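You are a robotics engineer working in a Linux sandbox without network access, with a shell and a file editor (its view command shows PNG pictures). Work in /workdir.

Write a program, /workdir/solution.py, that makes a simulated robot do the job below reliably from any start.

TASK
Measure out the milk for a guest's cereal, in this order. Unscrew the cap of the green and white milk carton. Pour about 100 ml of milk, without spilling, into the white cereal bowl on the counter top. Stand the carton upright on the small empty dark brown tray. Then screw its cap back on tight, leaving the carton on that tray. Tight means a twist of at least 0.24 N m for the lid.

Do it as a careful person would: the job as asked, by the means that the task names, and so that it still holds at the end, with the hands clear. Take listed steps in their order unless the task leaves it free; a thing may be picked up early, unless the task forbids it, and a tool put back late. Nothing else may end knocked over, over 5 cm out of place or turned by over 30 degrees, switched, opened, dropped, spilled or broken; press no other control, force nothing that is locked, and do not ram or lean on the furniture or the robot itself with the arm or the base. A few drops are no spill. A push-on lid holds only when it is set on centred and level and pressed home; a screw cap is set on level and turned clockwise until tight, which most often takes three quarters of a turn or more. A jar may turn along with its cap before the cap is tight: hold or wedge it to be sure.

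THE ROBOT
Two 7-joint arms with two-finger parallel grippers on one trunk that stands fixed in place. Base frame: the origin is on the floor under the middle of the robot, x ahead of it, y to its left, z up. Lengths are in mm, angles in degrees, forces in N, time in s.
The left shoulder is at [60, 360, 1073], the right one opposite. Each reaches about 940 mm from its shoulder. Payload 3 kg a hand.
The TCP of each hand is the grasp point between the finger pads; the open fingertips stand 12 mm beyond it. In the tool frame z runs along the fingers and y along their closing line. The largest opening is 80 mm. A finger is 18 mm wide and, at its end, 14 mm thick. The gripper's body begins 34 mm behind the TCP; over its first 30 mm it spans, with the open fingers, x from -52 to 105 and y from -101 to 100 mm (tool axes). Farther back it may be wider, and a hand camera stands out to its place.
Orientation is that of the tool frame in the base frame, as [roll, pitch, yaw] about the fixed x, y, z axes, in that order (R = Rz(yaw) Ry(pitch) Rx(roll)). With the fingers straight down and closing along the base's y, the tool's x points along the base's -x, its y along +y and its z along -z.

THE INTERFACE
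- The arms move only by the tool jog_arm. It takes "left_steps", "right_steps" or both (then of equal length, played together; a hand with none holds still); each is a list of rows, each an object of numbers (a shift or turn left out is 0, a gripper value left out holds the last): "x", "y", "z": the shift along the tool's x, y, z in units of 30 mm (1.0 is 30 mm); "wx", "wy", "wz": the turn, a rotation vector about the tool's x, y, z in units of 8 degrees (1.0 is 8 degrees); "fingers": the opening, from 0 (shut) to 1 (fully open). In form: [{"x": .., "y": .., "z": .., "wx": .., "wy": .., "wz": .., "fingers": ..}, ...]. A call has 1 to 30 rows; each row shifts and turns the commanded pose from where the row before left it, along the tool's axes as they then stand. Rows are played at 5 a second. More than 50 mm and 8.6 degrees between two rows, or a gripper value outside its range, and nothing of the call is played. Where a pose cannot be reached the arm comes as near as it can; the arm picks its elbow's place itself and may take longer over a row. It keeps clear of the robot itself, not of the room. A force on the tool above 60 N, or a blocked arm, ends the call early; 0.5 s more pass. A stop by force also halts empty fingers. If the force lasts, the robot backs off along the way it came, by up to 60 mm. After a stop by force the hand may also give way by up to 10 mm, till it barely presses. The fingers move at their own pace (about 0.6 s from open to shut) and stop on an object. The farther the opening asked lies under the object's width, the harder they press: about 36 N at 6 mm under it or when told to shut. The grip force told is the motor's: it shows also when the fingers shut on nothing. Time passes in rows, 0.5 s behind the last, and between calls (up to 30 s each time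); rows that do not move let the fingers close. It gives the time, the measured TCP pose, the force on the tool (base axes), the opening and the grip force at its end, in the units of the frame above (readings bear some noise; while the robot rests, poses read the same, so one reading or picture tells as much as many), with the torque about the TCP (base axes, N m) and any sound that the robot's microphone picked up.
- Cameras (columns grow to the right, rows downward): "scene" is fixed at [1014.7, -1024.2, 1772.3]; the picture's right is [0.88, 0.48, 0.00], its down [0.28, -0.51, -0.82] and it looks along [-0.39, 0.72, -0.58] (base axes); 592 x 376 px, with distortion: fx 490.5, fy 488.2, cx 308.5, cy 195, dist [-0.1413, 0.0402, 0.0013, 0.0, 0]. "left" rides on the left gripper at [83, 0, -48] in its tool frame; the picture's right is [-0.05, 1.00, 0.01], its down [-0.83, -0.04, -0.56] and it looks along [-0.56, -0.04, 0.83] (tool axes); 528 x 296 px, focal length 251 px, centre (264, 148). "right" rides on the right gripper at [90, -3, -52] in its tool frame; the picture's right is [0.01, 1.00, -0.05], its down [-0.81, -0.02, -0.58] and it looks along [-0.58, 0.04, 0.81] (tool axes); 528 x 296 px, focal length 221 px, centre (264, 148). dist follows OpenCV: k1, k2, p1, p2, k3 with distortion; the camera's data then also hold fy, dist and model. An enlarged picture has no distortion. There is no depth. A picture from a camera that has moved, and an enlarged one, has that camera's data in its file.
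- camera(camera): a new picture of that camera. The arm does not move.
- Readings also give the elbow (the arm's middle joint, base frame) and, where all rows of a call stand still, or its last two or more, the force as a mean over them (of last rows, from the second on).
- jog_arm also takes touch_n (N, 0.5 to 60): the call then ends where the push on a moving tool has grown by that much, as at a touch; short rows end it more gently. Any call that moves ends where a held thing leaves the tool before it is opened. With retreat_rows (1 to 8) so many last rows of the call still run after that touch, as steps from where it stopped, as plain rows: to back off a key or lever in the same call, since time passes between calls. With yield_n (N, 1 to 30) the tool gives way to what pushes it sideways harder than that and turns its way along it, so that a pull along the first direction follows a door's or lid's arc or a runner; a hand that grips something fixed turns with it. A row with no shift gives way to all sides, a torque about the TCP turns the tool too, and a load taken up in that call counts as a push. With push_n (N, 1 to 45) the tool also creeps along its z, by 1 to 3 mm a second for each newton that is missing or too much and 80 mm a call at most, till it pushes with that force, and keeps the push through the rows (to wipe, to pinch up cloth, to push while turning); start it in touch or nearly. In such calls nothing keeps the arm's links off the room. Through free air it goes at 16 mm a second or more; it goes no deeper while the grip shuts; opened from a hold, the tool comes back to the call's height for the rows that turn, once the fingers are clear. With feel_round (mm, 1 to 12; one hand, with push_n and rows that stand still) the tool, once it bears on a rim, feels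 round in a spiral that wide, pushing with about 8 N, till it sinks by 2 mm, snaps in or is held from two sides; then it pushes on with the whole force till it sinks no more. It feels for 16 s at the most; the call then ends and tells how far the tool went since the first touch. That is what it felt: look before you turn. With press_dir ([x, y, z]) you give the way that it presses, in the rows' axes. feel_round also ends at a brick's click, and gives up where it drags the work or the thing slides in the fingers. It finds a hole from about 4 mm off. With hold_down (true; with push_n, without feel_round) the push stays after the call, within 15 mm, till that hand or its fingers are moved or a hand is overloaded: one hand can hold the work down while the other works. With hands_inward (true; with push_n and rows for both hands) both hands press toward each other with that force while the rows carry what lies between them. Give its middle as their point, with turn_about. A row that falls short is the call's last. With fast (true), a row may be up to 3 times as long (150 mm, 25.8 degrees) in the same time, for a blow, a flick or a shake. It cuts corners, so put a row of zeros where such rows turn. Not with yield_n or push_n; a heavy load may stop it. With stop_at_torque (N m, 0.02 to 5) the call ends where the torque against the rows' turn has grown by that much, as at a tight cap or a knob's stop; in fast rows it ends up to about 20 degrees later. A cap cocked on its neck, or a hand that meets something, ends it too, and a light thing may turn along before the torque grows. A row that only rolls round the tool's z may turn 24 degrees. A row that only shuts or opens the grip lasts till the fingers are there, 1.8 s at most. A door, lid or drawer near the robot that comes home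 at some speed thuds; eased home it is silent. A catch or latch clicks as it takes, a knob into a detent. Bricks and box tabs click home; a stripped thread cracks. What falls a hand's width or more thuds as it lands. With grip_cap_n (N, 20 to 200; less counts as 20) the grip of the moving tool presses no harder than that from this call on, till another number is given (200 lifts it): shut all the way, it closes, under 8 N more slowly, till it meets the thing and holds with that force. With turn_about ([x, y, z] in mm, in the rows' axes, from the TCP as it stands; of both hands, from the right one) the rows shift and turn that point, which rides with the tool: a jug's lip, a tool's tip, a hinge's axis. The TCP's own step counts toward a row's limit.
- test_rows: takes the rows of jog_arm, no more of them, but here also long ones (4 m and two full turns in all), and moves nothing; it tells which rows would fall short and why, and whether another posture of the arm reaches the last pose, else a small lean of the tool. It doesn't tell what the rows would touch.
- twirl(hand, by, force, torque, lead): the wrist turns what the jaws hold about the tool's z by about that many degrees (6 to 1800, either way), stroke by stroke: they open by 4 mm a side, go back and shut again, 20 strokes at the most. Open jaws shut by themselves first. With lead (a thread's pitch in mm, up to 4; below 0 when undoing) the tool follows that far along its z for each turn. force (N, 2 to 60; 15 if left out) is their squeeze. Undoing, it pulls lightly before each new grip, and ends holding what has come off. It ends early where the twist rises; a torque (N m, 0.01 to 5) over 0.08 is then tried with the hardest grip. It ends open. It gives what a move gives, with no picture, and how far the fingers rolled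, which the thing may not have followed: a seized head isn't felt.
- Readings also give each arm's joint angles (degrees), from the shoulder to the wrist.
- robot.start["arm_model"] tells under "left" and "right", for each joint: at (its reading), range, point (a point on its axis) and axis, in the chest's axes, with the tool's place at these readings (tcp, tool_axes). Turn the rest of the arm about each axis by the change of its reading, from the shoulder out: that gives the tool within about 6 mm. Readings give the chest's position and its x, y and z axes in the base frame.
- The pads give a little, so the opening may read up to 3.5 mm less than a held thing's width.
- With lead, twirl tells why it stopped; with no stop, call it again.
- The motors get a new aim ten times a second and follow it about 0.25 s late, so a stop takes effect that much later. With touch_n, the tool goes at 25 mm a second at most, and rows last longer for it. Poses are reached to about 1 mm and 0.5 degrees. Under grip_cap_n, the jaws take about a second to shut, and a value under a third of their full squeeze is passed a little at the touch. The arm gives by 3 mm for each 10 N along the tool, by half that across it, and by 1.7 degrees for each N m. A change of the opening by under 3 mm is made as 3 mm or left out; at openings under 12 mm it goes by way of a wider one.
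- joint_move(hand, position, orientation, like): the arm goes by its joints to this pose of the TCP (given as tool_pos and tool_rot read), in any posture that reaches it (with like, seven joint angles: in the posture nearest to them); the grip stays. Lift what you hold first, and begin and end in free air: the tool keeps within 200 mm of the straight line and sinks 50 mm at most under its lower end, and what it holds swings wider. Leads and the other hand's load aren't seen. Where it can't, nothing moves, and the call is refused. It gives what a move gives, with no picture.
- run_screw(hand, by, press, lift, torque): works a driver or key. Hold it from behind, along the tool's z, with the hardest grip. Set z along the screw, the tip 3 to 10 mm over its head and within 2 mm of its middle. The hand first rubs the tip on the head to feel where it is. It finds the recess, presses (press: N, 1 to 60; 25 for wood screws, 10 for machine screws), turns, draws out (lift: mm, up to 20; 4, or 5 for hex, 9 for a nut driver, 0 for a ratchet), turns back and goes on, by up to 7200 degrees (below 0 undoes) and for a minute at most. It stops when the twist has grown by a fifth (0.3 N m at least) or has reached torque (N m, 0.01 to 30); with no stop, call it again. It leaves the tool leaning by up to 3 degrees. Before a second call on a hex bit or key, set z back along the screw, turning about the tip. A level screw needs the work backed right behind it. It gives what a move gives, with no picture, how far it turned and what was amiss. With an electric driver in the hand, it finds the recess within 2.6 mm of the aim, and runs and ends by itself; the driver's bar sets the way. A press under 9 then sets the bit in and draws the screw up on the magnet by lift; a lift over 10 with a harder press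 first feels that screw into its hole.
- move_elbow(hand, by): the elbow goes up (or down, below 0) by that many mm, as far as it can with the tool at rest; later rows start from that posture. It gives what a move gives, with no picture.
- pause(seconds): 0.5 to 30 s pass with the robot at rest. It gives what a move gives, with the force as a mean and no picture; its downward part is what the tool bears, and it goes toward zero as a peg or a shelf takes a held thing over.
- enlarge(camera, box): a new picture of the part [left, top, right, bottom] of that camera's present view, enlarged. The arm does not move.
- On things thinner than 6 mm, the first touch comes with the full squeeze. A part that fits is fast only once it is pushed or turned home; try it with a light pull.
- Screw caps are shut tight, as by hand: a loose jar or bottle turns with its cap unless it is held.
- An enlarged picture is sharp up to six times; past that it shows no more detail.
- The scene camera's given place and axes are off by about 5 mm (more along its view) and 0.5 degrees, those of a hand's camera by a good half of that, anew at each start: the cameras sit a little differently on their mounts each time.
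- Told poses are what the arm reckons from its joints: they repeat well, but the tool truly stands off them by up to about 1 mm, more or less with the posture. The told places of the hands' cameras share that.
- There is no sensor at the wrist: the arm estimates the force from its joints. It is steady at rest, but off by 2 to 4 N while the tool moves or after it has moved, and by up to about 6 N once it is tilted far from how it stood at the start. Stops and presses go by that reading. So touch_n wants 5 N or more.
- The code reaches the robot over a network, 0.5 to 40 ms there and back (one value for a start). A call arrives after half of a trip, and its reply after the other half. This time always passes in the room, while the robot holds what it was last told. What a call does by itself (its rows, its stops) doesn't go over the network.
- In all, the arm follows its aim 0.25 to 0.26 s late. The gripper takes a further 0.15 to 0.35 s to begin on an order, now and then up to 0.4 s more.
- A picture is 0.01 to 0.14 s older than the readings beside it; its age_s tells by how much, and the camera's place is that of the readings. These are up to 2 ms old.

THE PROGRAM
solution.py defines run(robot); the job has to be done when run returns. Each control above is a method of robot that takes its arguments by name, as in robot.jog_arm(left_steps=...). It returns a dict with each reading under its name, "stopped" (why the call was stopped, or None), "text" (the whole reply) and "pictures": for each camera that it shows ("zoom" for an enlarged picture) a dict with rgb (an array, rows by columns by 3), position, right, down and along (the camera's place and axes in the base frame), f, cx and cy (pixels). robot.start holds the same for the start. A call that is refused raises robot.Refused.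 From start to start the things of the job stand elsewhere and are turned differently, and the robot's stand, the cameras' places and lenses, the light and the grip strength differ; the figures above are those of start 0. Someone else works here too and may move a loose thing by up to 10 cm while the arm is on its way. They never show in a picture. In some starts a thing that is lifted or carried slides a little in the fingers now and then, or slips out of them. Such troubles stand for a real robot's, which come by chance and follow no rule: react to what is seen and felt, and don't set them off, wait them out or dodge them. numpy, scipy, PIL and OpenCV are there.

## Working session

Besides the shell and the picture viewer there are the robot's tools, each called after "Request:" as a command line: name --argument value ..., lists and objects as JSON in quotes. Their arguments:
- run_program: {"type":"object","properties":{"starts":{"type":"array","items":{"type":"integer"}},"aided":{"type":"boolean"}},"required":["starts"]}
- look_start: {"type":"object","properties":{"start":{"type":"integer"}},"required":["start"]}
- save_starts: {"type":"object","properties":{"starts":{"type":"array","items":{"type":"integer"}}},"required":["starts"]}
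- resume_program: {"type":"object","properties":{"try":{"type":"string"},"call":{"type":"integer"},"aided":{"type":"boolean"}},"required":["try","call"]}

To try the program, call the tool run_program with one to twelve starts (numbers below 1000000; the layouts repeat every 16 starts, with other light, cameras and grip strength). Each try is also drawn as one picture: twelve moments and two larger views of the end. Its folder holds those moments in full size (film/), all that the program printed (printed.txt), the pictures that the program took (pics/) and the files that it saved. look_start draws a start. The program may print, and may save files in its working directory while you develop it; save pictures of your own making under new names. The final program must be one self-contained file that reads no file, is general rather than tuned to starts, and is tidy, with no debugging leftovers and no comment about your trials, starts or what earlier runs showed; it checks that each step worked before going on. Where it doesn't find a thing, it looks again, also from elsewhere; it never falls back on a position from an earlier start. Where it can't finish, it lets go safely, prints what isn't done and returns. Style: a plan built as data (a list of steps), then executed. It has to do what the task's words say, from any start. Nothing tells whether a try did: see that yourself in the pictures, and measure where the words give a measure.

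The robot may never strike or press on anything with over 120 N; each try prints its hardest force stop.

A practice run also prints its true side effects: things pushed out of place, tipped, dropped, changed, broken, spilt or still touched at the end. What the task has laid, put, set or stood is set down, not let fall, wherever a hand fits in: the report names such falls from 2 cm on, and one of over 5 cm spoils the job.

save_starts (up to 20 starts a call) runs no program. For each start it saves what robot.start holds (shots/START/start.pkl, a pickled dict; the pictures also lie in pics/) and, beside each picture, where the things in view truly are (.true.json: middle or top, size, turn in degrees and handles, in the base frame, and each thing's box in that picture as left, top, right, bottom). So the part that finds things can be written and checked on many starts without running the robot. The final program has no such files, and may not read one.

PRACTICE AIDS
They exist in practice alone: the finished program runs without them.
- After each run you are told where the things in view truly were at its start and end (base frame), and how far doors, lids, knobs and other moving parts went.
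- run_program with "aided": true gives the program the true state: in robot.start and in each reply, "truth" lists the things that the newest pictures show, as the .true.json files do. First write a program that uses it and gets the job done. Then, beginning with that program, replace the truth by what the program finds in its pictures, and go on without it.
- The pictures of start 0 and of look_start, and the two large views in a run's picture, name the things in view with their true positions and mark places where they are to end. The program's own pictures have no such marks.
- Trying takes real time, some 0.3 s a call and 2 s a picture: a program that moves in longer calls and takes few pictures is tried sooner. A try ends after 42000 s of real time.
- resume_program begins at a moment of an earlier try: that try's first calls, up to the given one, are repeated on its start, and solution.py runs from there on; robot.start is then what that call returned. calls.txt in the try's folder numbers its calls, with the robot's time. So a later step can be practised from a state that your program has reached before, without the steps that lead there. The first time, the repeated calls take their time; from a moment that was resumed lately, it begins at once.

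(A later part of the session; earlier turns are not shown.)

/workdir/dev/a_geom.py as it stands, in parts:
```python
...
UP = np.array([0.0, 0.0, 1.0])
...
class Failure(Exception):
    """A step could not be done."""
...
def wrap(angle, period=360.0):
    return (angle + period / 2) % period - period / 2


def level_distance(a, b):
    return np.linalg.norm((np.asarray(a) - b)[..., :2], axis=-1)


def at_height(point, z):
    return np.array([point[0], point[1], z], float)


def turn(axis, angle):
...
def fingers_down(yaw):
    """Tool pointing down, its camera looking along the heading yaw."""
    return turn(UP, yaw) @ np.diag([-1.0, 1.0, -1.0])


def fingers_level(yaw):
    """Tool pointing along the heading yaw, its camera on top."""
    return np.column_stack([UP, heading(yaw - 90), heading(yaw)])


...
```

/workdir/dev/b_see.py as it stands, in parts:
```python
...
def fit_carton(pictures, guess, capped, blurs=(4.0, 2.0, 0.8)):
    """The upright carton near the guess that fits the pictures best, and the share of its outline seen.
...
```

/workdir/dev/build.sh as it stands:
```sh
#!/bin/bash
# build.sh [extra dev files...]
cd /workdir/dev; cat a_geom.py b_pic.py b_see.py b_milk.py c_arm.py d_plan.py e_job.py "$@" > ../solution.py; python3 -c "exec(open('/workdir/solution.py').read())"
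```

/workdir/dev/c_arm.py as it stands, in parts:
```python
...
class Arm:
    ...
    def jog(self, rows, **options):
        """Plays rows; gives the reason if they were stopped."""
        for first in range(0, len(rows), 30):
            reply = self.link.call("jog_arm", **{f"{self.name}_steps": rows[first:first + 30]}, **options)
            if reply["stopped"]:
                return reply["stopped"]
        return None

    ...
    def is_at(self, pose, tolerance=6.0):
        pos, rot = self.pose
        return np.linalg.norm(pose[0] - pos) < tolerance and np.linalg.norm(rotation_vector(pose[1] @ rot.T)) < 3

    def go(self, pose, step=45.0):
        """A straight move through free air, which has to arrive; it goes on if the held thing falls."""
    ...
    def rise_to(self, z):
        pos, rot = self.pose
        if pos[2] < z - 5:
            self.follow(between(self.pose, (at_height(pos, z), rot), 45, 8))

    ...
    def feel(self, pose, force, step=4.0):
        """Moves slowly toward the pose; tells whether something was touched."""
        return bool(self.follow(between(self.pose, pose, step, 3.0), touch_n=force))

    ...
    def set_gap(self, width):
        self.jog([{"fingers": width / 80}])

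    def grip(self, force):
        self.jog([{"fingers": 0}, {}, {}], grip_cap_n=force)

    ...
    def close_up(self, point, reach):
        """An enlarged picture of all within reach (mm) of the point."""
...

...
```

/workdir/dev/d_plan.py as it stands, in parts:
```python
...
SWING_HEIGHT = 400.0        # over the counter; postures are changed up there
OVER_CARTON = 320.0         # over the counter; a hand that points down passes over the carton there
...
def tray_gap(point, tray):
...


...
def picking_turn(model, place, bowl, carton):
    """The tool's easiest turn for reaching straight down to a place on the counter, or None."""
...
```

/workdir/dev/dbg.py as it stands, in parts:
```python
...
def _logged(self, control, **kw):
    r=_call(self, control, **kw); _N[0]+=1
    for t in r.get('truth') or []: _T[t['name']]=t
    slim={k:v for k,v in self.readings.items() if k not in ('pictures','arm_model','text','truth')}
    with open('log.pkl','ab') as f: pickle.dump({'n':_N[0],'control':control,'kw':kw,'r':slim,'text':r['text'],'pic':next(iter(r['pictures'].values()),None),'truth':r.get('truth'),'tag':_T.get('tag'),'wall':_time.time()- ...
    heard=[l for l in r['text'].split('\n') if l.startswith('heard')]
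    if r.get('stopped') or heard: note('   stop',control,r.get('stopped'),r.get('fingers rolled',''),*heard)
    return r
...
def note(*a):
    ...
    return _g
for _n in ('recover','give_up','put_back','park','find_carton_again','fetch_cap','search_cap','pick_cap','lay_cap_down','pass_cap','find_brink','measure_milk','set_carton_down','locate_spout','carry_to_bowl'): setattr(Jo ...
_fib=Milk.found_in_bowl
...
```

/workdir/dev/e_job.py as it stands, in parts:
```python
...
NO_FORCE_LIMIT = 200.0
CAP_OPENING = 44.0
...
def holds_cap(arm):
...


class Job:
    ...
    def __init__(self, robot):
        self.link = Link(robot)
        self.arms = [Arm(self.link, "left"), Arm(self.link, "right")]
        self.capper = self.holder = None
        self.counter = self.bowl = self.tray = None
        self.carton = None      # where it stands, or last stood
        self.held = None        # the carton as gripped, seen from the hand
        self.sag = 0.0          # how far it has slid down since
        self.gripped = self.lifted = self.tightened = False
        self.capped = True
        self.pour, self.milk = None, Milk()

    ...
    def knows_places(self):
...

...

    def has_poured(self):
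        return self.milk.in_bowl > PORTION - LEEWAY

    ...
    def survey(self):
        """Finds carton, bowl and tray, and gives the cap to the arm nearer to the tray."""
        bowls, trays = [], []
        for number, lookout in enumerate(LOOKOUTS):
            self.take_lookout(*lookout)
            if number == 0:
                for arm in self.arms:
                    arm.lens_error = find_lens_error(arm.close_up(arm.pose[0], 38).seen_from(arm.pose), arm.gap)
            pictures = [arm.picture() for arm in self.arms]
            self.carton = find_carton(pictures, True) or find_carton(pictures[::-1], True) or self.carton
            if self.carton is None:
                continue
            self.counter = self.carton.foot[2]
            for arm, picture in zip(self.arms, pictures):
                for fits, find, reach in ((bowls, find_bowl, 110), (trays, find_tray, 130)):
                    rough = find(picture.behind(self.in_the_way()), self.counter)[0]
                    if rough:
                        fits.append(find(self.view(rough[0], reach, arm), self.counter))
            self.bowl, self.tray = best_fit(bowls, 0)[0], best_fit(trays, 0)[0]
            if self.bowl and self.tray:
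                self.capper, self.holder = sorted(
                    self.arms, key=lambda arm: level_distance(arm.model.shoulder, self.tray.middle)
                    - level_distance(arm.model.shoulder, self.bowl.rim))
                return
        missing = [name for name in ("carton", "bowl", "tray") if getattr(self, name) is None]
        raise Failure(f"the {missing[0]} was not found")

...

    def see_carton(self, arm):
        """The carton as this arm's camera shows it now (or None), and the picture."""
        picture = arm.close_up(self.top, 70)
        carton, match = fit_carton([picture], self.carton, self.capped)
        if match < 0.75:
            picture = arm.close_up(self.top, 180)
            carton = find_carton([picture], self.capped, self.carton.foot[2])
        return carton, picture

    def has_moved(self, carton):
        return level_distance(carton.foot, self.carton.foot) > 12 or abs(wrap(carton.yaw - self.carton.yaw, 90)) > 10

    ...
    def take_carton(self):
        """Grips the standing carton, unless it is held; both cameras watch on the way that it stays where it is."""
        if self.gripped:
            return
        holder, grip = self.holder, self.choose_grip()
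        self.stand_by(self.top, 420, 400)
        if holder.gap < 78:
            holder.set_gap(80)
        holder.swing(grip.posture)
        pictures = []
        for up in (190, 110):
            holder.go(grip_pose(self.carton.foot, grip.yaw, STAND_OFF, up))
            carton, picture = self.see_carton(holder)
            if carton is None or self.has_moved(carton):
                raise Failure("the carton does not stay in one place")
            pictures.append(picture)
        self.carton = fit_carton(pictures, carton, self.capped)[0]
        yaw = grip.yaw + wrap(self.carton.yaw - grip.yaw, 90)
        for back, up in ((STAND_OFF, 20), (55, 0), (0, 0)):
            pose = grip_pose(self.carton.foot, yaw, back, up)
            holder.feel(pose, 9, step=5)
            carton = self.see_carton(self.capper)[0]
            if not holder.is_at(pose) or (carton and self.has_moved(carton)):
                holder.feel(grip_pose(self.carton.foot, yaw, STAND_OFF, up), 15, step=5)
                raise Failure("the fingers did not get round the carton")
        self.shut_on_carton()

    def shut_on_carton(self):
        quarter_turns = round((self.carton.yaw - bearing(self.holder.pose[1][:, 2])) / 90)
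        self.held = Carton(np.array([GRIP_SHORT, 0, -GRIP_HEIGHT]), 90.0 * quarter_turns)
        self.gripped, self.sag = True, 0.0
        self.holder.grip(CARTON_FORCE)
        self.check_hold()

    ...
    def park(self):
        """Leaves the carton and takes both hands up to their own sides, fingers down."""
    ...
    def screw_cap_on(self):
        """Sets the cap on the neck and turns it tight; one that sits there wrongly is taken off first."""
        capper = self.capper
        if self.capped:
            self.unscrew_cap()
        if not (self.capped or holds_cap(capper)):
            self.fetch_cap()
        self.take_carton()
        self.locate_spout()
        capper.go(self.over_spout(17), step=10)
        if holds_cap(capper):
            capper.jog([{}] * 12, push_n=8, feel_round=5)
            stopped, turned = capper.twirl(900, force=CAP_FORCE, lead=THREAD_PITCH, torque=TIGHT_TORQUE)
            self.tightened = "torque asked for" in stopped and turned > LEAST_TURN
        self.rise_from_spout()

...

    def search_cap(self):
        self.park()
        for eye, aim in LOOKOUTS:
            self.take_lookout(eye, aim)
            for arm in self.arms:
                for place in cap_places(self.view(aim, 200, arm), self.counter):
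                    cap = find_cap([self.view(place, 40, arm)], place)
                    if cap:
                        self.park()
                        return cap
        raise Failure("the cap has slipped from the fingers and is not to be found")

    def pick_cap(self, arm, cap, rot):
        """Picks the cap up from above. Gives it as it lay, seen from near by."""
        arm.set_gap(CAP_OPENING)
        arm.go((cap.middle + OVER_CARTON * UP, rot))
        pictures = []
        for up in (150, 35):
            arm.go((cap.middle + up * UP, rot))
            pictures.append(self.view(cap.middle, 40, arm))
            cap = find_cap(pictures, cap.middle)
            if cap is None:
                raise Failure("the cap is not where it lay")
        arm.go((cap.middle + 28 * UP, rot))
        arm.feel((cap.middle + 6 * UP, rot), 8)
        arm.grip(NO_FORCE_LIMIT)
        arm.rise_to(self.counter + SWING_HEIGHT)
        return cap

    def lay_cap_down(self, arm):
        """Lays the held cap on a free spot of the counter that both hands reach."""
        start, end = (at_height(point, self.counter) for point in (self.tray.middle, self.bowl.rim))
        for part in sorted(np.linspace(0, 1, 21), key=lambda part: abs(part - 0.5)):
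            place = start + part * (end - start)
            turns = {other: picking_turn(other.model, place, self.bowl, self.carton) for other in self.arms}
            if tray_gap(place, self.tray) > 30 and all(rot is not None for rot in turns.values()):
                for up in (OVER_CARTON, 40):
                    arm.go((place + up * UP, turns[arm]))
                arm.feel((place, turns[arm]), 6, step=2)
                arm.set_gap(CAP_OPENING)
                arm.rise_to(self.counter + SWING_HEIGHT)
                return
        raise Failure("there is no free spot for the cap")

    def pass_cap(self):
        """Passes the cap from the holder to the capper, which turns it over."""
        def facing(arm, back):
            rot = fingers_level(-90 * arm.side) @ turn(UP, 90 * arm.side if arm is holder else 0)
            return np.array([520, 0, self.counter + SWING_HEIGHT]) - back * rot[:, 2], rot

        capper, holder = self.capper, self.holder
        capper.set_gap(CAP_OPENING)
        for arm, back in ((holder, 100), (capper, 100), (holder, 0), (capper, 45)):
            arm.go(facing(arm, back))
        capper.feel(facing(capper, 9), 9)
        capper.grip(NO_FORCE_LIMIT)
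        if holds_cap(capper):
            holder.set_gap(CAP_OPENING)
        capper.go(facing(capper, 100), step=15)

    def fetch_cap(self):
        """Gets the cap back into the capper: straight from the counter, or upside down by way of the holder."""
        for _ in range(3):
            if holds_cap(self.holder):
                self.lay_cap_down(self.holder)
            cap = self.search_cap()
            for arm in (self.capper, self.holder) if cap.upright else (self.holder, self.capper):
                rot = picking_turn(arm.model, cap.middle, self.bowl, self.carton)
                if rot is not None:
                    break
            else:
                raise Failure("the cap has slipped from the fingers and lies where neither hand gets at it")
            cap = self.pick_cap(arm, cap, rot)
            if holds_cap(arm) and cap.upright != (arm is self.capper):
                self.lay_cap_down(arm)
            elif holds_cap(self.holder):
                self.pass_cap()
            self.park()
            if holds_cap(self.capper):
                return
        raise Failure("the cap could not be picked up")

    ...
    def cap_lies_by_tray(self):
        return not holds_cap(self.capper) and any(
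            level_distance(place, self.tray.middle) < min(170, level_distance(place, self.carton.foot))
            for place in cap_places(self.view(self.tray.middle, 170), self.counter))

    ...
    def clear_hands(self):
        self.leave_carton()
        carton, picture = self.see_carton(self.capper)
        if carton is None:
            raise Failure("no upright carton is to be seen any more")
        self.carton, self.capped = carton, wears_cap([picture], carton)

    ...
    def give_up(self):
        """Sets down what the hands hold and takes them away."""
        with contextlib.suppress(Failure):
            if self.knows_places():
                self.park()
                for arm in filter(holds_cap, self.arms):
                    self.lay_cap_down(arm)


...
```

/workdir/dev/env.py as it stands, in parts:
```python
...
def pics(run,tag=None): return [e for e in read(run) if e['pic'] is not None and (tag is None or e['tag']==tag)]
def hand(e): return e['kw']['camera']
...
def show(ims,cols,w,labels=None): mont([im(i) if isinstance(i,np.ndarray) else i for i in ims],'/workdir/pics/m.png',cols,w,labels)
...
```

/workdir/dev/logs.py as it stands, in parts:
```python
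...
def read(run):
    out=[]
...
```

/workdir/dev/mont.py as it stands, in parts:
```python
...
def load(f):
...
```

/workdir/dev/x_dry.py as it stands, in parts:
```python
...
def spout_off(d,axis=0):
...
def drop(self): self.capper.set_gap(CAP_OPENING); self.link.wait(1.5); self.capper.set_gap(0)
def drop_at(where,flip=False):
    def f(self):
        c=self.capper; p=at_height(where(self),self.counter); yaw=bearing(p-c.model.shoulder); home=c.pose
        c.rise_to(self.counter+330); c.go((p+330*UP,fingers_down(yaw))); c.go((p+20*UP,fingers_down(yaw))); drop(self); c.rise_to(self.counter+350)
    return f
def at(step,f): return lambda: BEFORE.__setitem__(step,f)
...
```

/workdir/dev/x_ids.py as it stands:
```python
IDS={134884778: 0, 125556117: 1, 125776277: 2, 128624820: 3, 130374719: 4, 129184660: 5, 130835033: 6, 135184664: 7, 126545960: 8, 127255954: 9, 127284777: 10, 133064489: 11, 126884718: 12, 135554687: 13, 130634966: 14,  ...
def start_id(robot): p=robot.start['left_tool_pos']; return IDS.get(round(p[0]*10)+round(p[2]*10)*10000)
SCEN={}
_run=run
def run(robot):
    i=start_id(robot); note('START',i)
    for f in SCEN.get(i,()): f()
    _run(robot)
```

```bash
cd /workdir && python3 - <<'E'
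p='dev/e_job.py'; s=open(p).read()
def rep(a,b):
    global s
    assert s.count(a)==1,(s.count(a),a); s=s.replace(a,b)
rep('''            carton, picture = self.see_carton(holder)
            if carton is None or self.has_moved(carton):
                raise Failure("the carton does not stay in one place")
            pictures.append(picture)
        self.carton = fit_carton(pictures, carton, self.capped)[0]
''','''            pictures.append(holder.close_up(self.top, 70))
            carton, match = fit_carton(pictures, self.carton, self.capped)
            if match < 0.65 or self.has_moved(carton, 20):
                raise Failure("the carton does not stay in one place")
            self.carton = carton
''')
rep('''            carton = self.see_carton(self.capper)[0]
            if not holder.is_at(pose) or (carton and self.has_moved(carton)):''','''            carton = self.see_carton()[0]
            if not holder.is_at(pose) or (carton and self.has_moved(carton, 12)):''')
rep('''    def see_carton(self, arm):
        """The carton as this arm's camera shows it now (or None), and the picture."""
        picture = arm.close_up(self.top, 70)''','''    def see_carton(self):
        """The carton as the capper's camera shows it now (or None), and the picture."""
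        picture = self.capper.close_up(self.top, 70)''')
rep("picture = arm.close_up(self.top, 180)","picture = self.capper.close_up(self.top, 180)")
rep("carton, picture = self.see_carton(self.capper)","carton, picture = self.see_carton()")
rep('''    def has_moved(self, carton):
        return level_distance(carton.foot, self.carton.foot) > 12 or abs(wrap(carton.yaw - self.carton.yaw, 90)) > 10''','''    def has_moved(self, carton, by):
        return level_distance(carton.foot, self.carton.foot) > by or abs(wrap(carton.yaw - self.carton.yaw, 90)) > 10''')
rep('''        self.held = None  ''','''        self.bare_spot = None   # where it stood first
        self.held = None  ''')
rep("self.gripped = self.lifted = self.tightened = False","self.gripped = self.lifted = self.cap_reversed = self.tightened = False")
rep('''        self.gripped, self.sag = True, 0.0
''','''        self.gripped, self.sag = True, 0.0
''')
rep('''            self.counter = self.carton.foot[2]
''','''            self.bare_spot, self.counter = self.carton.foot, self.carton.foot[2]
''')
rep('''    def has_poured(self):''','''    def has_cap(self):
        return holds_cap(self.capper) and not self.cap_reversed

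    def has_poured(self):''')
rep("if not (self.capped or holds_cap(capper)):","if not (self.capped or self.has_cap()):")
rep('''        if holds_cap(capper):
            capper.jog([{}] * 12, push_n=8, feel_round=5)''','''        if self.has_cap():
            capper.jog([{}] * 12, push_n=8)''')
rep('''        """Picks the cap up from above. Gives it as it lay, seen from near by."""''','''        """Picks the cap up from above."""''')
rep('''        arm.grip(NO_FORCE_LIMIT)
        arm.rise_to(self.counter + SWING_HEIGHT)
        return cap
''','''        self.cap_reversed = cap.upright != (arm is self.capper)
        arm.grip(NO_FORCE_LIMIT)
        arm.rise_to(self.counter + SWING_HEIGHT)
''')
a=s.index('        start, end = (at_height(point, self.counter)'); b=s.index('                for up in (OVER_CARTON, 40):')
s=s[:a]+'''        for part, end in itertools.product(np.linspace(0, 1, 11), (self.tray.middle, self.bowl.rim)):
            place = at_height(self.bare_spot + part * (end - self.bare_spot), self.counter)
            turns = {other: picking_turn(other.model, place, self.bowl, self.carton) for other in self.arms}
            on_rim = tray_gap(place, self.tray) < 30 < level_distance(place, self.tray.middle) + 15
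            if not on_rim and all(rot is not None for rot in turns.values()):
'''+s[b:]
rep('''            if holds_cap(self.holder):
                self.lay_cap_down(self.holder)
            cap = self.search_cap()''','''            self.put_cap_aside()
            cap = self.search_cap()''')
rep('''            cap = self.pick_cap(arm, cap, rot)
            if holds_cap(arm) and cap.upright != (arm is self.capper):
                self.lay_cap_down(arm)
            elif holds_cap(self.holder):
                self.pass_cap()
            self.park()
            if holds_cap(self.capper):
                return''','''            self.pick_cap(arm, cap, rot)
            if holds_cap(self.holder) and not self.cap_reversed:
                self.pass_cap()
            if self.has_cap():
                self.park()
                return''')
rep('''    def search_cap(self):
        self.park()
''','''    def search_cap(self):
''')
rep('''    def pass_cap(self):''','''    def free_hands(self):
        """Sets down what the hands hold and takes them away."""
        self.park()
        for arm in filter(holds_cap, self.arms):
            self.lay_cap_down(arm)
            self.park()

    def pass_cap(self):''')
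s=s.replace("self.put_cap_aside()","self.free_hands()")
rep('''        """Sets down what the hands hold and takes them away."""
        with contextlib.suppress(Failure):
            if self.knows_places():
                self.park()
                for arm in filter(holds_cap, self.arms):
                    self.lay_cap_down(arm)
''','''        with contextlib.suppress(Failure):
            if self.knows_places():
                self.free_hands()
''')
rep("return not holds_cap(self.capper) and any(","return not self.has_cap() and any(")
open(p,'w').write(s)
p='dev/x_dry.py'; s=open(p).read()
s=s.replace("c.go((p+20*UP,fingers_down(yaw))); drop(self); c.rise_to(self.counter+350)","c.go((p+20*UP,fingers_down(yaw))); c.set_gap(CAP_OPENING); c.rise_to(self.counter+350); c.set_gap(0)")
s+='''def flip_at(where):
    def f(self):
        self.park(); self.capper,self.holder=self.holder,self.capper
        import types
        c,h=self.capper,self.holder
        def facing(arm,back):
            rot=fingers_level(-90*arm.side)@turn(UP,90*arm.side if arm is c else 0); return np.array([520,0,self.counter+SWING_HEIGHT])-back*rot[:,2],rot
        c.set_gap(CAP_OPENING)
        for arm,back in ((h,100),(c,100),(h,0),(c,45)): arm.go(facing(arm,back))
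        c.feel(facing(c,9),9); c.grip(30); h.set_gap(CAP_OPENING); c.go(facing(c,100),step=15)
        self.capper,self.holder=h,c; self.park()
        p=at_height(where(self),self.counter); rot=picking_turn(c.model,p,self.bowl,self.carton); note('flip to',p)
        c.go((p+320*UP,rot)); c.go((p+18*UP,rot)); c.set_gap(CAP_OPENING); self.park(); h.set_gap(0)
    return f
'''
open(p,'w').write(s)
p='dev/dbg.py'; s=open(p).read()
s=s.replace("note('   stop',control,r.get('stopped'),","note('   stop',control,(r.get('stopped') or '').replace('the twist at the wrist rose to the torque asked for','TIGHT').replace('it has come off its thread and is still held','OFF').replace('the force on the tool changed by as much as was asked','TOUCH').split('; the commanded')[0],")
s=s.replace("'give_up','put_back','park',","'give_up','move_carton',")
open(p,'w').write(s)
E
cat > dev/x_s1.py <<'E'
SCEN={0:[dry,spout_off(3.5)],7:[dry,spout_off(-5)],4:[dry,spout_off(4,1)],
 5:[dry,at('stand_on_tray',drop_at(lambda j:j.tray.middle+[20,10,0]))],
 6:[dry,at('stand_on_tray',drop)],
 12:[dry,at('screw_cap_on',flip_at(lambda j:j.bare_spot+[30,0,0]))],
 13:[dry,at('pour_milk',drop)]}
E
dev/build.sh dbg.py x_ids.py x_dry.py x_s1.py
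```

```text
(no output)
```

Request:
run_program --starts '[0,4,5,6,7,12,13]'

```text
start 0: the program ran to its end; ended at 184 s after 89 calls; force stops 0; side effects: none; picture: runs/016_start0/film.png
truly, at the start (base frame, mm): milk carton middle [582.0, -145.0, 1000.0], turned -30.0 degrees; cereal bowl middle [772.0, -278.0, 913.0], turned 79.0 degrees; bill tray middle [554.0, 214.0, 890.0], turned -77.0 degrees; lid middle [582.0, -145.0, 1115.0], turned -30.0 degrees
truly, at the end (base frame, mm): milk carton middle [557.0, 215.0, 1004.0], turned 11.0 degrees; cereal bowl middle [772.0, -278.0, 913.0], turned 79.0 degrees; bill tray middle [554.0, 215.0, 890.0], turned -77.0 degrees; lid middle [557.0, 215.0, 1119.0], turned -142.0 degrees; breakfast plate middle [565.0, 212.0, 769.0], turned 6.0 degrees; butter portion middle [751.0, 285.0, 907.0], turned -144.0 degrees; butter portion middle [751.0, 285.0, 896.0], turned -66.0 degrees; butter portion middle [725.0, 346.0, 896.0], turned 153.0 degrees; butter portion middle [716.0, 406.0, 896.0], turned 10.0 degrees; butter tray middle [761.0, 364.0, 900.0], turned -78.0 degrees; butter portion middle [806.0, 245.0, 896.0], turned 21.0 degrees; butter portion middle [780.0, 368.0, 919.0], turned -87.0 degrees; breakfast plate middle [570.0, -94.0, 828.0], turned 43.0 degrees; butter portion middle [780.0, 368.0, 907.0], turned -88.0 degrees; butter portion middle [802.0, 311.0, 896.0], turned -112.0 degrees; butter portion middle [780.0, 368.0, 896.0], turned 106.0 degrees
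truly, parts that move: single dispenser knob turns from 0 (shut) to 360 (open) degrees: -0 at the start, -0 to -0 on the way, -0 at the end; right dispenser knob turns from 0 (shut) to 360 (open) degrees: 0 at the start, 0 to 0 on the way, 0 at the end
Done, with about 100 ml of milk in the bowl.

start 4: the program ran to its end; ended at 261 s after 146 calls; force stops 0; side effects: none; picture: runs/016_start4/film.png
truly, at the start (base frame, mm): milk carton middle [569.0, -93.0, 989.0], turned -26.0 degrees; cereal bowl middle [613.0, -272.0, 900.0], turned -101.0 degrees; bill tray middle [607.0, 57.0, 880.0], turned -170.0 degrees; lid middle [569.0, -93.0, 1104.0], turned -26.0 degrees
truly, at the end (base frame, mm): milk carton middle [606.0, 57.0, 994.0], turned 10.0 degrees; cereal bowl middle [613.0, -272.0, 900.0], turned -101.0 degrees; bill tray middle [608.0, 57.0, 880.0], turned -170.0 degrees
truly, parts that move: single dispenser knob turns from 0 (shut) to 360 (open) degrees: -0 at the start, -0 to -0 on the way, -0 at the end
Could not screw the cap on tight: the cap has slipped from the fingers and lies where neither hand gets at it.
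Not done: screw the cap on tight; leave the carton, shut, on the tray

start 5: the program ran to its end; ended at 410 s after 259 calls; force stops 0; side effects: none; picture: runs/016_start5/film.png
truly, at the start (base frame, mm): milk carton middle [628.0, -59.0, 989.0], turned 22.0 degrees; cereal bowl middle [681.0, -272.0, 900.0], turned 126.0 degrees; bill tray middle [563.0, 199.0, 878.0], turned 81.0 degrees; lid middle [628.0, -59.0, 1103.0], turned 22.0 degrees
truly, at the end (base frame, mm): milk carton middle [569.0, 199.0, 993.0], turned 81.0 degrees; cereal bowl middle [681.0, -272.0, 900.0], turned 126.0 degrees; bill tray middle [563.0, 198.0, 878.0], turned 81.0 degrees; lid middle [560.0, 211.0, 1109.0], turned 125.0 degrees
truly, parts that move: single dispenser knob turns from 0 (shut) to 360 (open) degrees: -0 at the start, -0 to -0 on the way, -0 at the end
Could not screw the cap on tight: the cap has slipped from the fingers and is not to be found.
Not done: screw the cap on tight; leave the carton, shut, on the tray

start 6: the program ran to its end; ended at 272 s after 171 calls; force stops 0; side effects: none; picture: runs/016_start6/film.png
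truly, at the start (base frame, mm): milk carton middle [518.0, -52.0, 994.0], turned 36.0 degrees; cereal bowl middle [701.0, -19.0, 907.0], turned 179.0 degrees; bill tray middle [549.0, 172.0, 883.0], turned 95.0 degrees; lid middle [518.0, -52.0, 1108.0], turned 36.0 degrees
truly, at the end (base frame, mm): milk carton middle [554.0, 172.0, 998.0], turned 95.0 degrees; cereal bowl middle [701.0, -19.0, 907.0], turned 179.0 degrees; bill tray middle [549.0, 172.0, 883.0], turned 95.0 degrees
truly, parts that move: single dispenser knob turns from 0 (shut) to 360 (open) degrees: -0 at the start, -0 to -0 on the way, -0 at the end
Could not screw the cap on tight: the cap has slipped from the fingers and lies where neither hand gets at it.
Not done: screw the cap on tight; leave the carton, shut, on the tray

start 7: the program ran to its end; ended at 256 s after 146 calls; force stops 0; side effects: none; picture: runs/016_start7/film.png
truly, at the start (base frame, mm): milk carton middle [579.0, -151.0, 1003.0], turned -6.0 degrees; cereal bowl middle [693.0, -372.0, 917.0], turned -30.0 degrees; bill tray middle [558.0, 281.0, 893.0], turned 99.0 degrees; lid middle [579.0, -151.0, 1118.0], turned -6.0 degrees
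truly, at the end (base frame, mm): milk carton middle [562.0, 282.0, 1007.0], turned 8.0 degrees; cereal bowl middle [693.0, -372.0, 917.0], turned -30.0 degrees; bill tray middle [559.0, 281.0, 893.0], turned 99.0 degrees
truly, parts that move: single dispenser knob turns from 0 (shut) to 360 (open) degrees: -0 at the start, -0 to -0 on the way, -0 at the end
Could not screw the cap on tight: the cap has slipped from the fingers and lies where neither hand gets at it.
Not done: screw the cap on tight; leave the carton, shut, on the tray

start 12: the program ran to its end; ended at 331 s after 172 calls; force stops 0; side effects: none; picture: runs/016_start12/film.png
truly, at the start (base frame, mm): milk carton middle [551.0, -54.0, 998.0], turned -144.0 degrees; cereal bowl middle [712.0, -358.0, 911.0], turned 174.0 degrees; bill tray middle [597.0, 207.0, 887.0], turned 87.0 degrees; lid middle [551.0, -54.0, 1112.0], turned -144.0 degrees
truly, at the end (base frame, mm): milk carton middle [602.0, 208.0, 1002.0], turned -93.0 degrees; cereal bowl middle [712.0, -358.0, 911.0], turned 174.0 degrees; bill tray middle [598.0, 206.0, 887.0], turned 87.0 degrees; lid middle [602.0, 208.0, 1116.0], turned 112.0 degrees; butter portion middle [771.0, 275.0, 893.0], turned 146.0 degrees; breakfast plate middle [607.0, 152.0, 767.0], turned -4.0 degrees; butter portion middle [790.0, 212.0, 905.0], turned -150.0 degrees; butter portion middle [790.0, 212.0, 893.0], turned -73.0 degrees; butter portion middle [768.0, 335.0, 893.0], turned 3.0 degrees; butter tray middle [808.0, 289.0, 897.0], turned -85.0 degrees; butter portion middle [828.0, 290.0, 916.0], turned -93.0 degrees; butter portion middle [767.0, 405.0, 893.0], turned 128.0 degrees; butter portion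 middle [828.0, 290.0, 905.0], turned -94.0 degrees; butter portion middle [828.0, 290.0, 893.0], turned 100.0 degrees; butter portion middle [839.0, 166.0, 893.0], turned 15.0 degrees; butter portion middle [843.0, 232.0, 893.0], turned -119.0 degrees
truly, parts that move: single dispenser knob turns from 0 (shut) to 360 (open) degrees: -0 at the start, -0 to -0 on the way, -0 at the end
Done, with about 100 ml of milk in the bowl.

start 13: the program ran to its end; ended at 406 s after 219 calls; force stops 0; side effects: none; picture: runs/016_start13/film.png
truly, at the start (base frame, mm): milk carton middle [572.0, -123.0, 1000.0], turned -60.0 degrees; cereal bowl middle [624.0, -423.0, 911.0], turned 49.0 degrees; bill tray middle [580.0, 108.0, 889.0], turned -101.0 degrees; lid middle [572.0, -123.0, 1114.0], turned -60.0 degrees
truly, at the end (base frame, mm): milk carton middle [586.0, 111.0, 1004.0], turned -9.0 degrees; cereal bowl middle [624.0, -423.0, 911.0], turned 49.0 degrees; bill tray middle [580.0, 108.0, 889.0], turned -101.0 degrees; lid middle [586.0, 111.0, 1121.0], turned 41.0 degrees
truly, parts that move: single dispenser knob turns from 0 (shut) to 360 (open) degrees: -0 at the start, -0 to -0 on the way, -0 at the end
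Could not screw the cap on tight: it did not work out in several attempts.
Not done: screw the cap on tight; leave the carton, shut, on the tray
```

```bash
cd /workdir && for s in 4 5 6 7 12 13; do echo "== $s"; sed -n '/DONE pour_milk/,$p' runs/016_start$s/notes.txt | grep -E "FAIL|stop twirl|heard|find_cap|> (pick|lay|pass)|wears" | sed "s/the cap has slipped from the fingers and//; s/\['.*//" | head -22 | cut -c1-120 | tr '\n' '|' | sed 's/  */ /g'; echo; done; cat > dev/t_seat.py <<'E'
exec(open('/workdir/dev/env.py').read())
import glob
for run in sorted(glob.glob(f'runs/{sys.argv[1]}_*')):
    L=read(run[5:]); st=pickle.load(open(run+'/state_stand_on_tray.pkl','rb'))
    for a,e,t in zip(L,L[1:],L[2:]):
        if 'push_n' in e['kw']: print(run[14:],e['n'],round(e['r']['time']-a['r']['time'],1),np.array(e['r']['left_tool_pos'])-a['r']['left_tool_pos'],e['r']['left_ft_force'],[l[-20:] for l in e['text'].split('\n') if not l.startswith(('left','right','chest','time'))],t['control']=='twirl' and ((t['r']['stopped'] or '')[-25:],t['r']['fingers rolled']))
E
python3 dev/t_seat.py 016;python3 dev/t_seat.py 011
```

```text
== 4
79 wears_cap False|82 stop twirl the grip shut on nothing 240.0 heard: thud|84 wears_cap False|96 find_cap ([ 612.2 -216. 877.4] True)|98 FAILURE lies where neither hand gets at it |102 wears_cap False|108 find_cap ([ 611.7 -215.9 877.1] True)|110 FAILURE lies where neither hand gets at it |114 wears_cap False|120 find_cap ([ 612.7 -216.4 877.1] True)|122 FAILURE lies where neither hand gets at it |126 wears_cap False|132 find_cap ([ 612.1 -215.7 877.1] True)|134 FAILURE lies where neither hand gets at it |138 wears_cap False|144 find_cap ([ 612.3 -215.2 877.4] True)|146 FAILURE lies where neither hand gets at it |
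== 5
84 find_cap ([590.7 208.2 874. ] True)|86 > pick_cap 141.1|90 find_cap ([591.5 206.9 874. ] True)|92 find_cap ([587.6 208.1 883.5] True)|132 wears_cap False|135 stop twirl the grip shut on nothing 590.0|137 wears_cap False|161 FAILURE is not to be found |167 wears_cap False|185 FAILURE is not to be found |191 wears_cap False|209 FAILURE is not to be found |215 wears_cap False|233 FAILURE is not to be found |239 wears_cap False|257 FAILURE is not to be found |
== 6
78 stop jog_arm heard: thud, thud|109 find_cap ([573.6 52. 882.9] True)|111 FAILURE lies where neither hand gets at it |115 wears_cap False|121 find_cap ([573.2 52.7 883.4] True)|123 FAILURE lies where neither hand gets at it |127 wears_cap False|133 find_cap ([573.4 52.6 883. ] True)|135 FAILURE lies where neither hand gets at it |139 wears_cap False|145 find_cap ([573.4 52.6 883. ] True)|147 FAILURE lies where neither hand gets at it |151 wears_cap False|157 find_cap ([573.3 52.5 883. ] True)|159 FAILURE lies where neither hand gets at it |163 wears_cap False|169 find_cap ([573.5 52.6 883. ] True)|171 FAILURE lies where neither hand gets at it |
== 7
79 wears_cap False|82 stop twirl it turns too hard, or the strokes slip, at about 0.43 N m 336.0 heard: thud|84 wears_cap False|96 find_cap ([ 721.4 -292.3 891.1] False)|98 FAILURE lies where neither hand gets at it |102 wears_cap False|108 find_cap ([ 721.7 -292.1 891. ] False)|110 FAILURE lies where neither hand gets at it |114 wears_cap False|120 find_cap ([ 721.1 -291.1 892.1] False)|122 FAILURE lies where neither hand gets at it |126 wears_cap False|132 find_cap ([ 721.5 -292.3 891.1] False)|134 FAILURE lies where neither hand gets at it |138 wears_cap False|144 find_cap ([ 721.4 -292.1 891.1] False)|146 FAILURE lies where neither hand gets at it |
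== 12
102 find_cap ([588.2 -57.1 881.5] False)|104 > pick_cap 178.2|108 find_cap ([588.1 -53.8 882.5] False)|110 find_cap ([584.5 -55.4 891.4] False)|114 stop jog_arm stopped in row 9 (right hand): the held thing left the tool heard: thud|119 find_cap ([555.6 -74.1 881.5] False)|121 > pick_cap 201.5|125 find_cap ([555.5 -70.9 881.5] False)|127 find_cap ([551.6 -72.6 891.3] False)|131 > pass_cap 216.4|161 wears_cap False|164 stop twirl TIGHT 474.0|166 wears_cap True|172 wears_cap True|
== 13
101 FAILURE is not to be found |107 wears_cap True|126 wears_cap True|129 stop twirl it turns too hard, or the strokes slip, at about 1.06 N m -12.0|132 wears_cap True|136 wears_cap True|139 wears_cap True|144 wears_cap True|147 stop twirl it turns too hard, or the strokes slip, at about 1.16 N m -30.0|150 wears_cap True|154 wears_cap True|157 wears_cap True|162 wears_cap True|165 stop twirl it turns too hard, or the strokes slip, at about 1.14 N m -6.0|168 wears_cap True|172 wears_cap True|175 wears_cap True|180 wears_cap True|183 stop twirl it turns too hard, or the strokes slip, at about 1.08 N m -12.0|186 wears_cap True|190 wears_cap True|193 wears_cap True|
0 80 3.0 [ -0.1   0.1 -10.7] [-0.5, -0.7, 6.1] [] ('e to the torque asked for', 497.0)
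12 163 2.9 [  0.    0.3 -13.6] [0.1, 0.4, 1.7] ['n, tilt: [5.4, 39.9]'] ('e to the torque asked for', 474.0)
4 81 2.9 [ 0.3  0.  -6. ] [-0.7, 1.7, 8.1] [] ('the grip shut on nothing', 240.0)
5 134 2.9 [ 0.2 -0.1 -5.6] [1.3, -1.0, 6.9] [] ('the grip shut on nothing', 590.0)
7 81 2.9 [  0.3   0.  -11. ] [-1.0, 0.0, 7.5] [] ('s slip, at about 0.43 N m', 336.0)
100 150 2.9 [ -0.8   0.5 -14.2] [-1.9, 2.3, 7.9] [] ('e to the torque asked for', 276.0)Traceback (most recent call last):
  File "/workdir/dev/t_seat.py", line 4, in <module>
    L=read(run[5:]); st=pickle.load(open(run+'/state_stand_on_tray.pkl','rb'))
                                    ~~~~^^^^^^^^^^^^^^^^^^^^^^^^^^^^^^^^^^^^^
FileNotFoundError: [Errno 2] No such file or directory: 'runs/011_start101/state_stand_on_tray.pkl'
```

```bash
cd /workdir
cat > /tmp/t.py <<'E'
exec(open('/workdir/dev/env.py').read())
import glob,collections
seen=collections.Counter()
import re
for run in sorted(glob.glob('runs/01[0-6]_*')):
    try: L=read(run[5:])
    except Exception: continue
    for e in L:
        for l in e['text'].split('\n'):
            if not l.startswith(('left_','right_','chest','time','stopped','heard','fingers rolled','the left tool went')) and e['control'] not in('camera','enlarge'):
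                k=re.sub(r'[-\d.]+','#',l)[:150]
                if seen[k]<4: print(run[5:],e['n'],e['control'],l[:200])
                seen[k]+=1
P=lambda s,ns:[(e['pic']['rgb'],f"{s} {e['n']} {hand(e)}") for e in pics(f'016_start{s}') if e['n'] in ns]
A=P(4,(96,))+P(7,(96,))+P(5,(90,92,132,137))+P(12,(108,110,161))+P(13,(124,126,132))
show([a for a,_ in A],4,400,[b for _,b in A])
E
python3 /tmp/t.py; python3 dev/logs.py 016_start13 left 125 131 | cut -c1-200
```

```text
010_start10 1 jog_arm left joints allow a turn about the tool's z of: [220.0, -110.0]
010_start10 2 jog_arm right joints allow a turn about the tool's z of: [110.0, -210.0]
010_start10 11 jog_arm left joints allow a turn about the tool's z of: [210.0, -180.0]
010_start10 13 jog_arm right joints allow a turn about the tool's z of: [170.0, -150.0]
010_start10 15 jog_arm right joints allow a turn about the tool's z of: [160.0, -170.0]
010_start10 17 jog_arm right joints allow a turn about the tool's z of: [140.0, -180.0]
010_start10 24 jog_arm left joints allow a turn about the tool's z of: [210.0, -180.0]
010_start10 25 jog_arm left joints allow a turn about the tool's z of: [170.0, -160.0]
010_start10 32 twirl strokes: 3
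010_start10 75 twirl strokes: 4
010_start12 1 jog_arm head pan, tilt: [5.4, 39.9]
010_start12 2 jog_arm head pan, tilt: [5.4, 39.9]
010_start12 10 jog_arm head pan, tilt: [5.4, 39.9]
010_start12 11 joint_move head pan, tilt: [5.4, 39.9]
010_start12 31 twirl strokes: 3
010_start12 74 twirl strokes: 4
010_start3 86 jog_arm right hand out of reach, approached as far as the arm can: row 1 (row 1: the arm would meet the other arm; short by 9.0 mm and 0.0 degrees)
011_start100 121 jog_arm left hand out of reach, approached as far as the arm can: row 3 (row 3: the arm is stretched; short by 14.0 mm and 5.0 degrees)
011_start101 117 jog_arm left hand out of reach, approached as far as the arm can: row 1 (row 1: the arm is stretched; short by 7.0 mm and 2.0 degrees)
011_start101 123 jog_arm left hand out of reach, approached as far as the arm can: row 1 (row 1: the arm is stretched; short by 11.0 mm and 0.0 degrees)
011_start103 102 jog_arm left hand out of reach, approached as far as the arm can: row 1 (row 1: the arm is stretched; short by 20.0 mm and 4.0 degrees)
011_start115 147 jog_arm right hand out of reach, approached as far as the arm can: row 2 (row 2: the arm would meet the other arm; short by 7.0 mm and 0.0 degrees)
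012_start102 35 jog_arm right hand out of reach, approached as far as the arm can: row 7 (row 7: the arm is stretched; short by 29.0 mm and 0.0 degrees)
012_start107 41 jog_arm right hand out of reach, approached as far as the arm can: row 7 (row 7: the arm is stretched; short by 33.0 mm and 0.0 degrees)
012_start112 47 jog_arm right hand out of reach, approached as far as the arm can: row 6 (row 6: the arm is stretched; short by 26.0 mm and 0.0 degrees)
125 jog_a ['l'] 197.3 [583.2, 110.6, 1167.3] [0.8, -0.1, -0.1] 44.2 0.1 
127 jog_a ['l'] 199.0 [585.5, 112.3, 1141.0] [0.4, 0.1, -1.4] 44.2 0.1 
128 jog_a ['l', 'touch_n=9'] 200.5 [585.4, 112.4, 1124.7] [0.7, -0.3, 0.1] 44.2 0.1 
129 twirl ['hand=left', 'by=-1080', 'force=30.0', 'lead=-1.0'] 214.7 [585.8, 111.9, 1124.3] [0.8, -0.7, -1.2] 40.9 0.1 it turns too hard, or the strokes slip, at about 1.06 N m fingers rolled: -12.0 s
130 jog_a ['l'] 215.9 [585.8, 111.9, 1124.3] [0.9, -0.7, -1.1] 44.0 0.1 
131 jog_a ['l'] 217.6 [585.3, 112.0, 1169.5] [0.6, -1.3, -1.2] 44.0 0.0 
```

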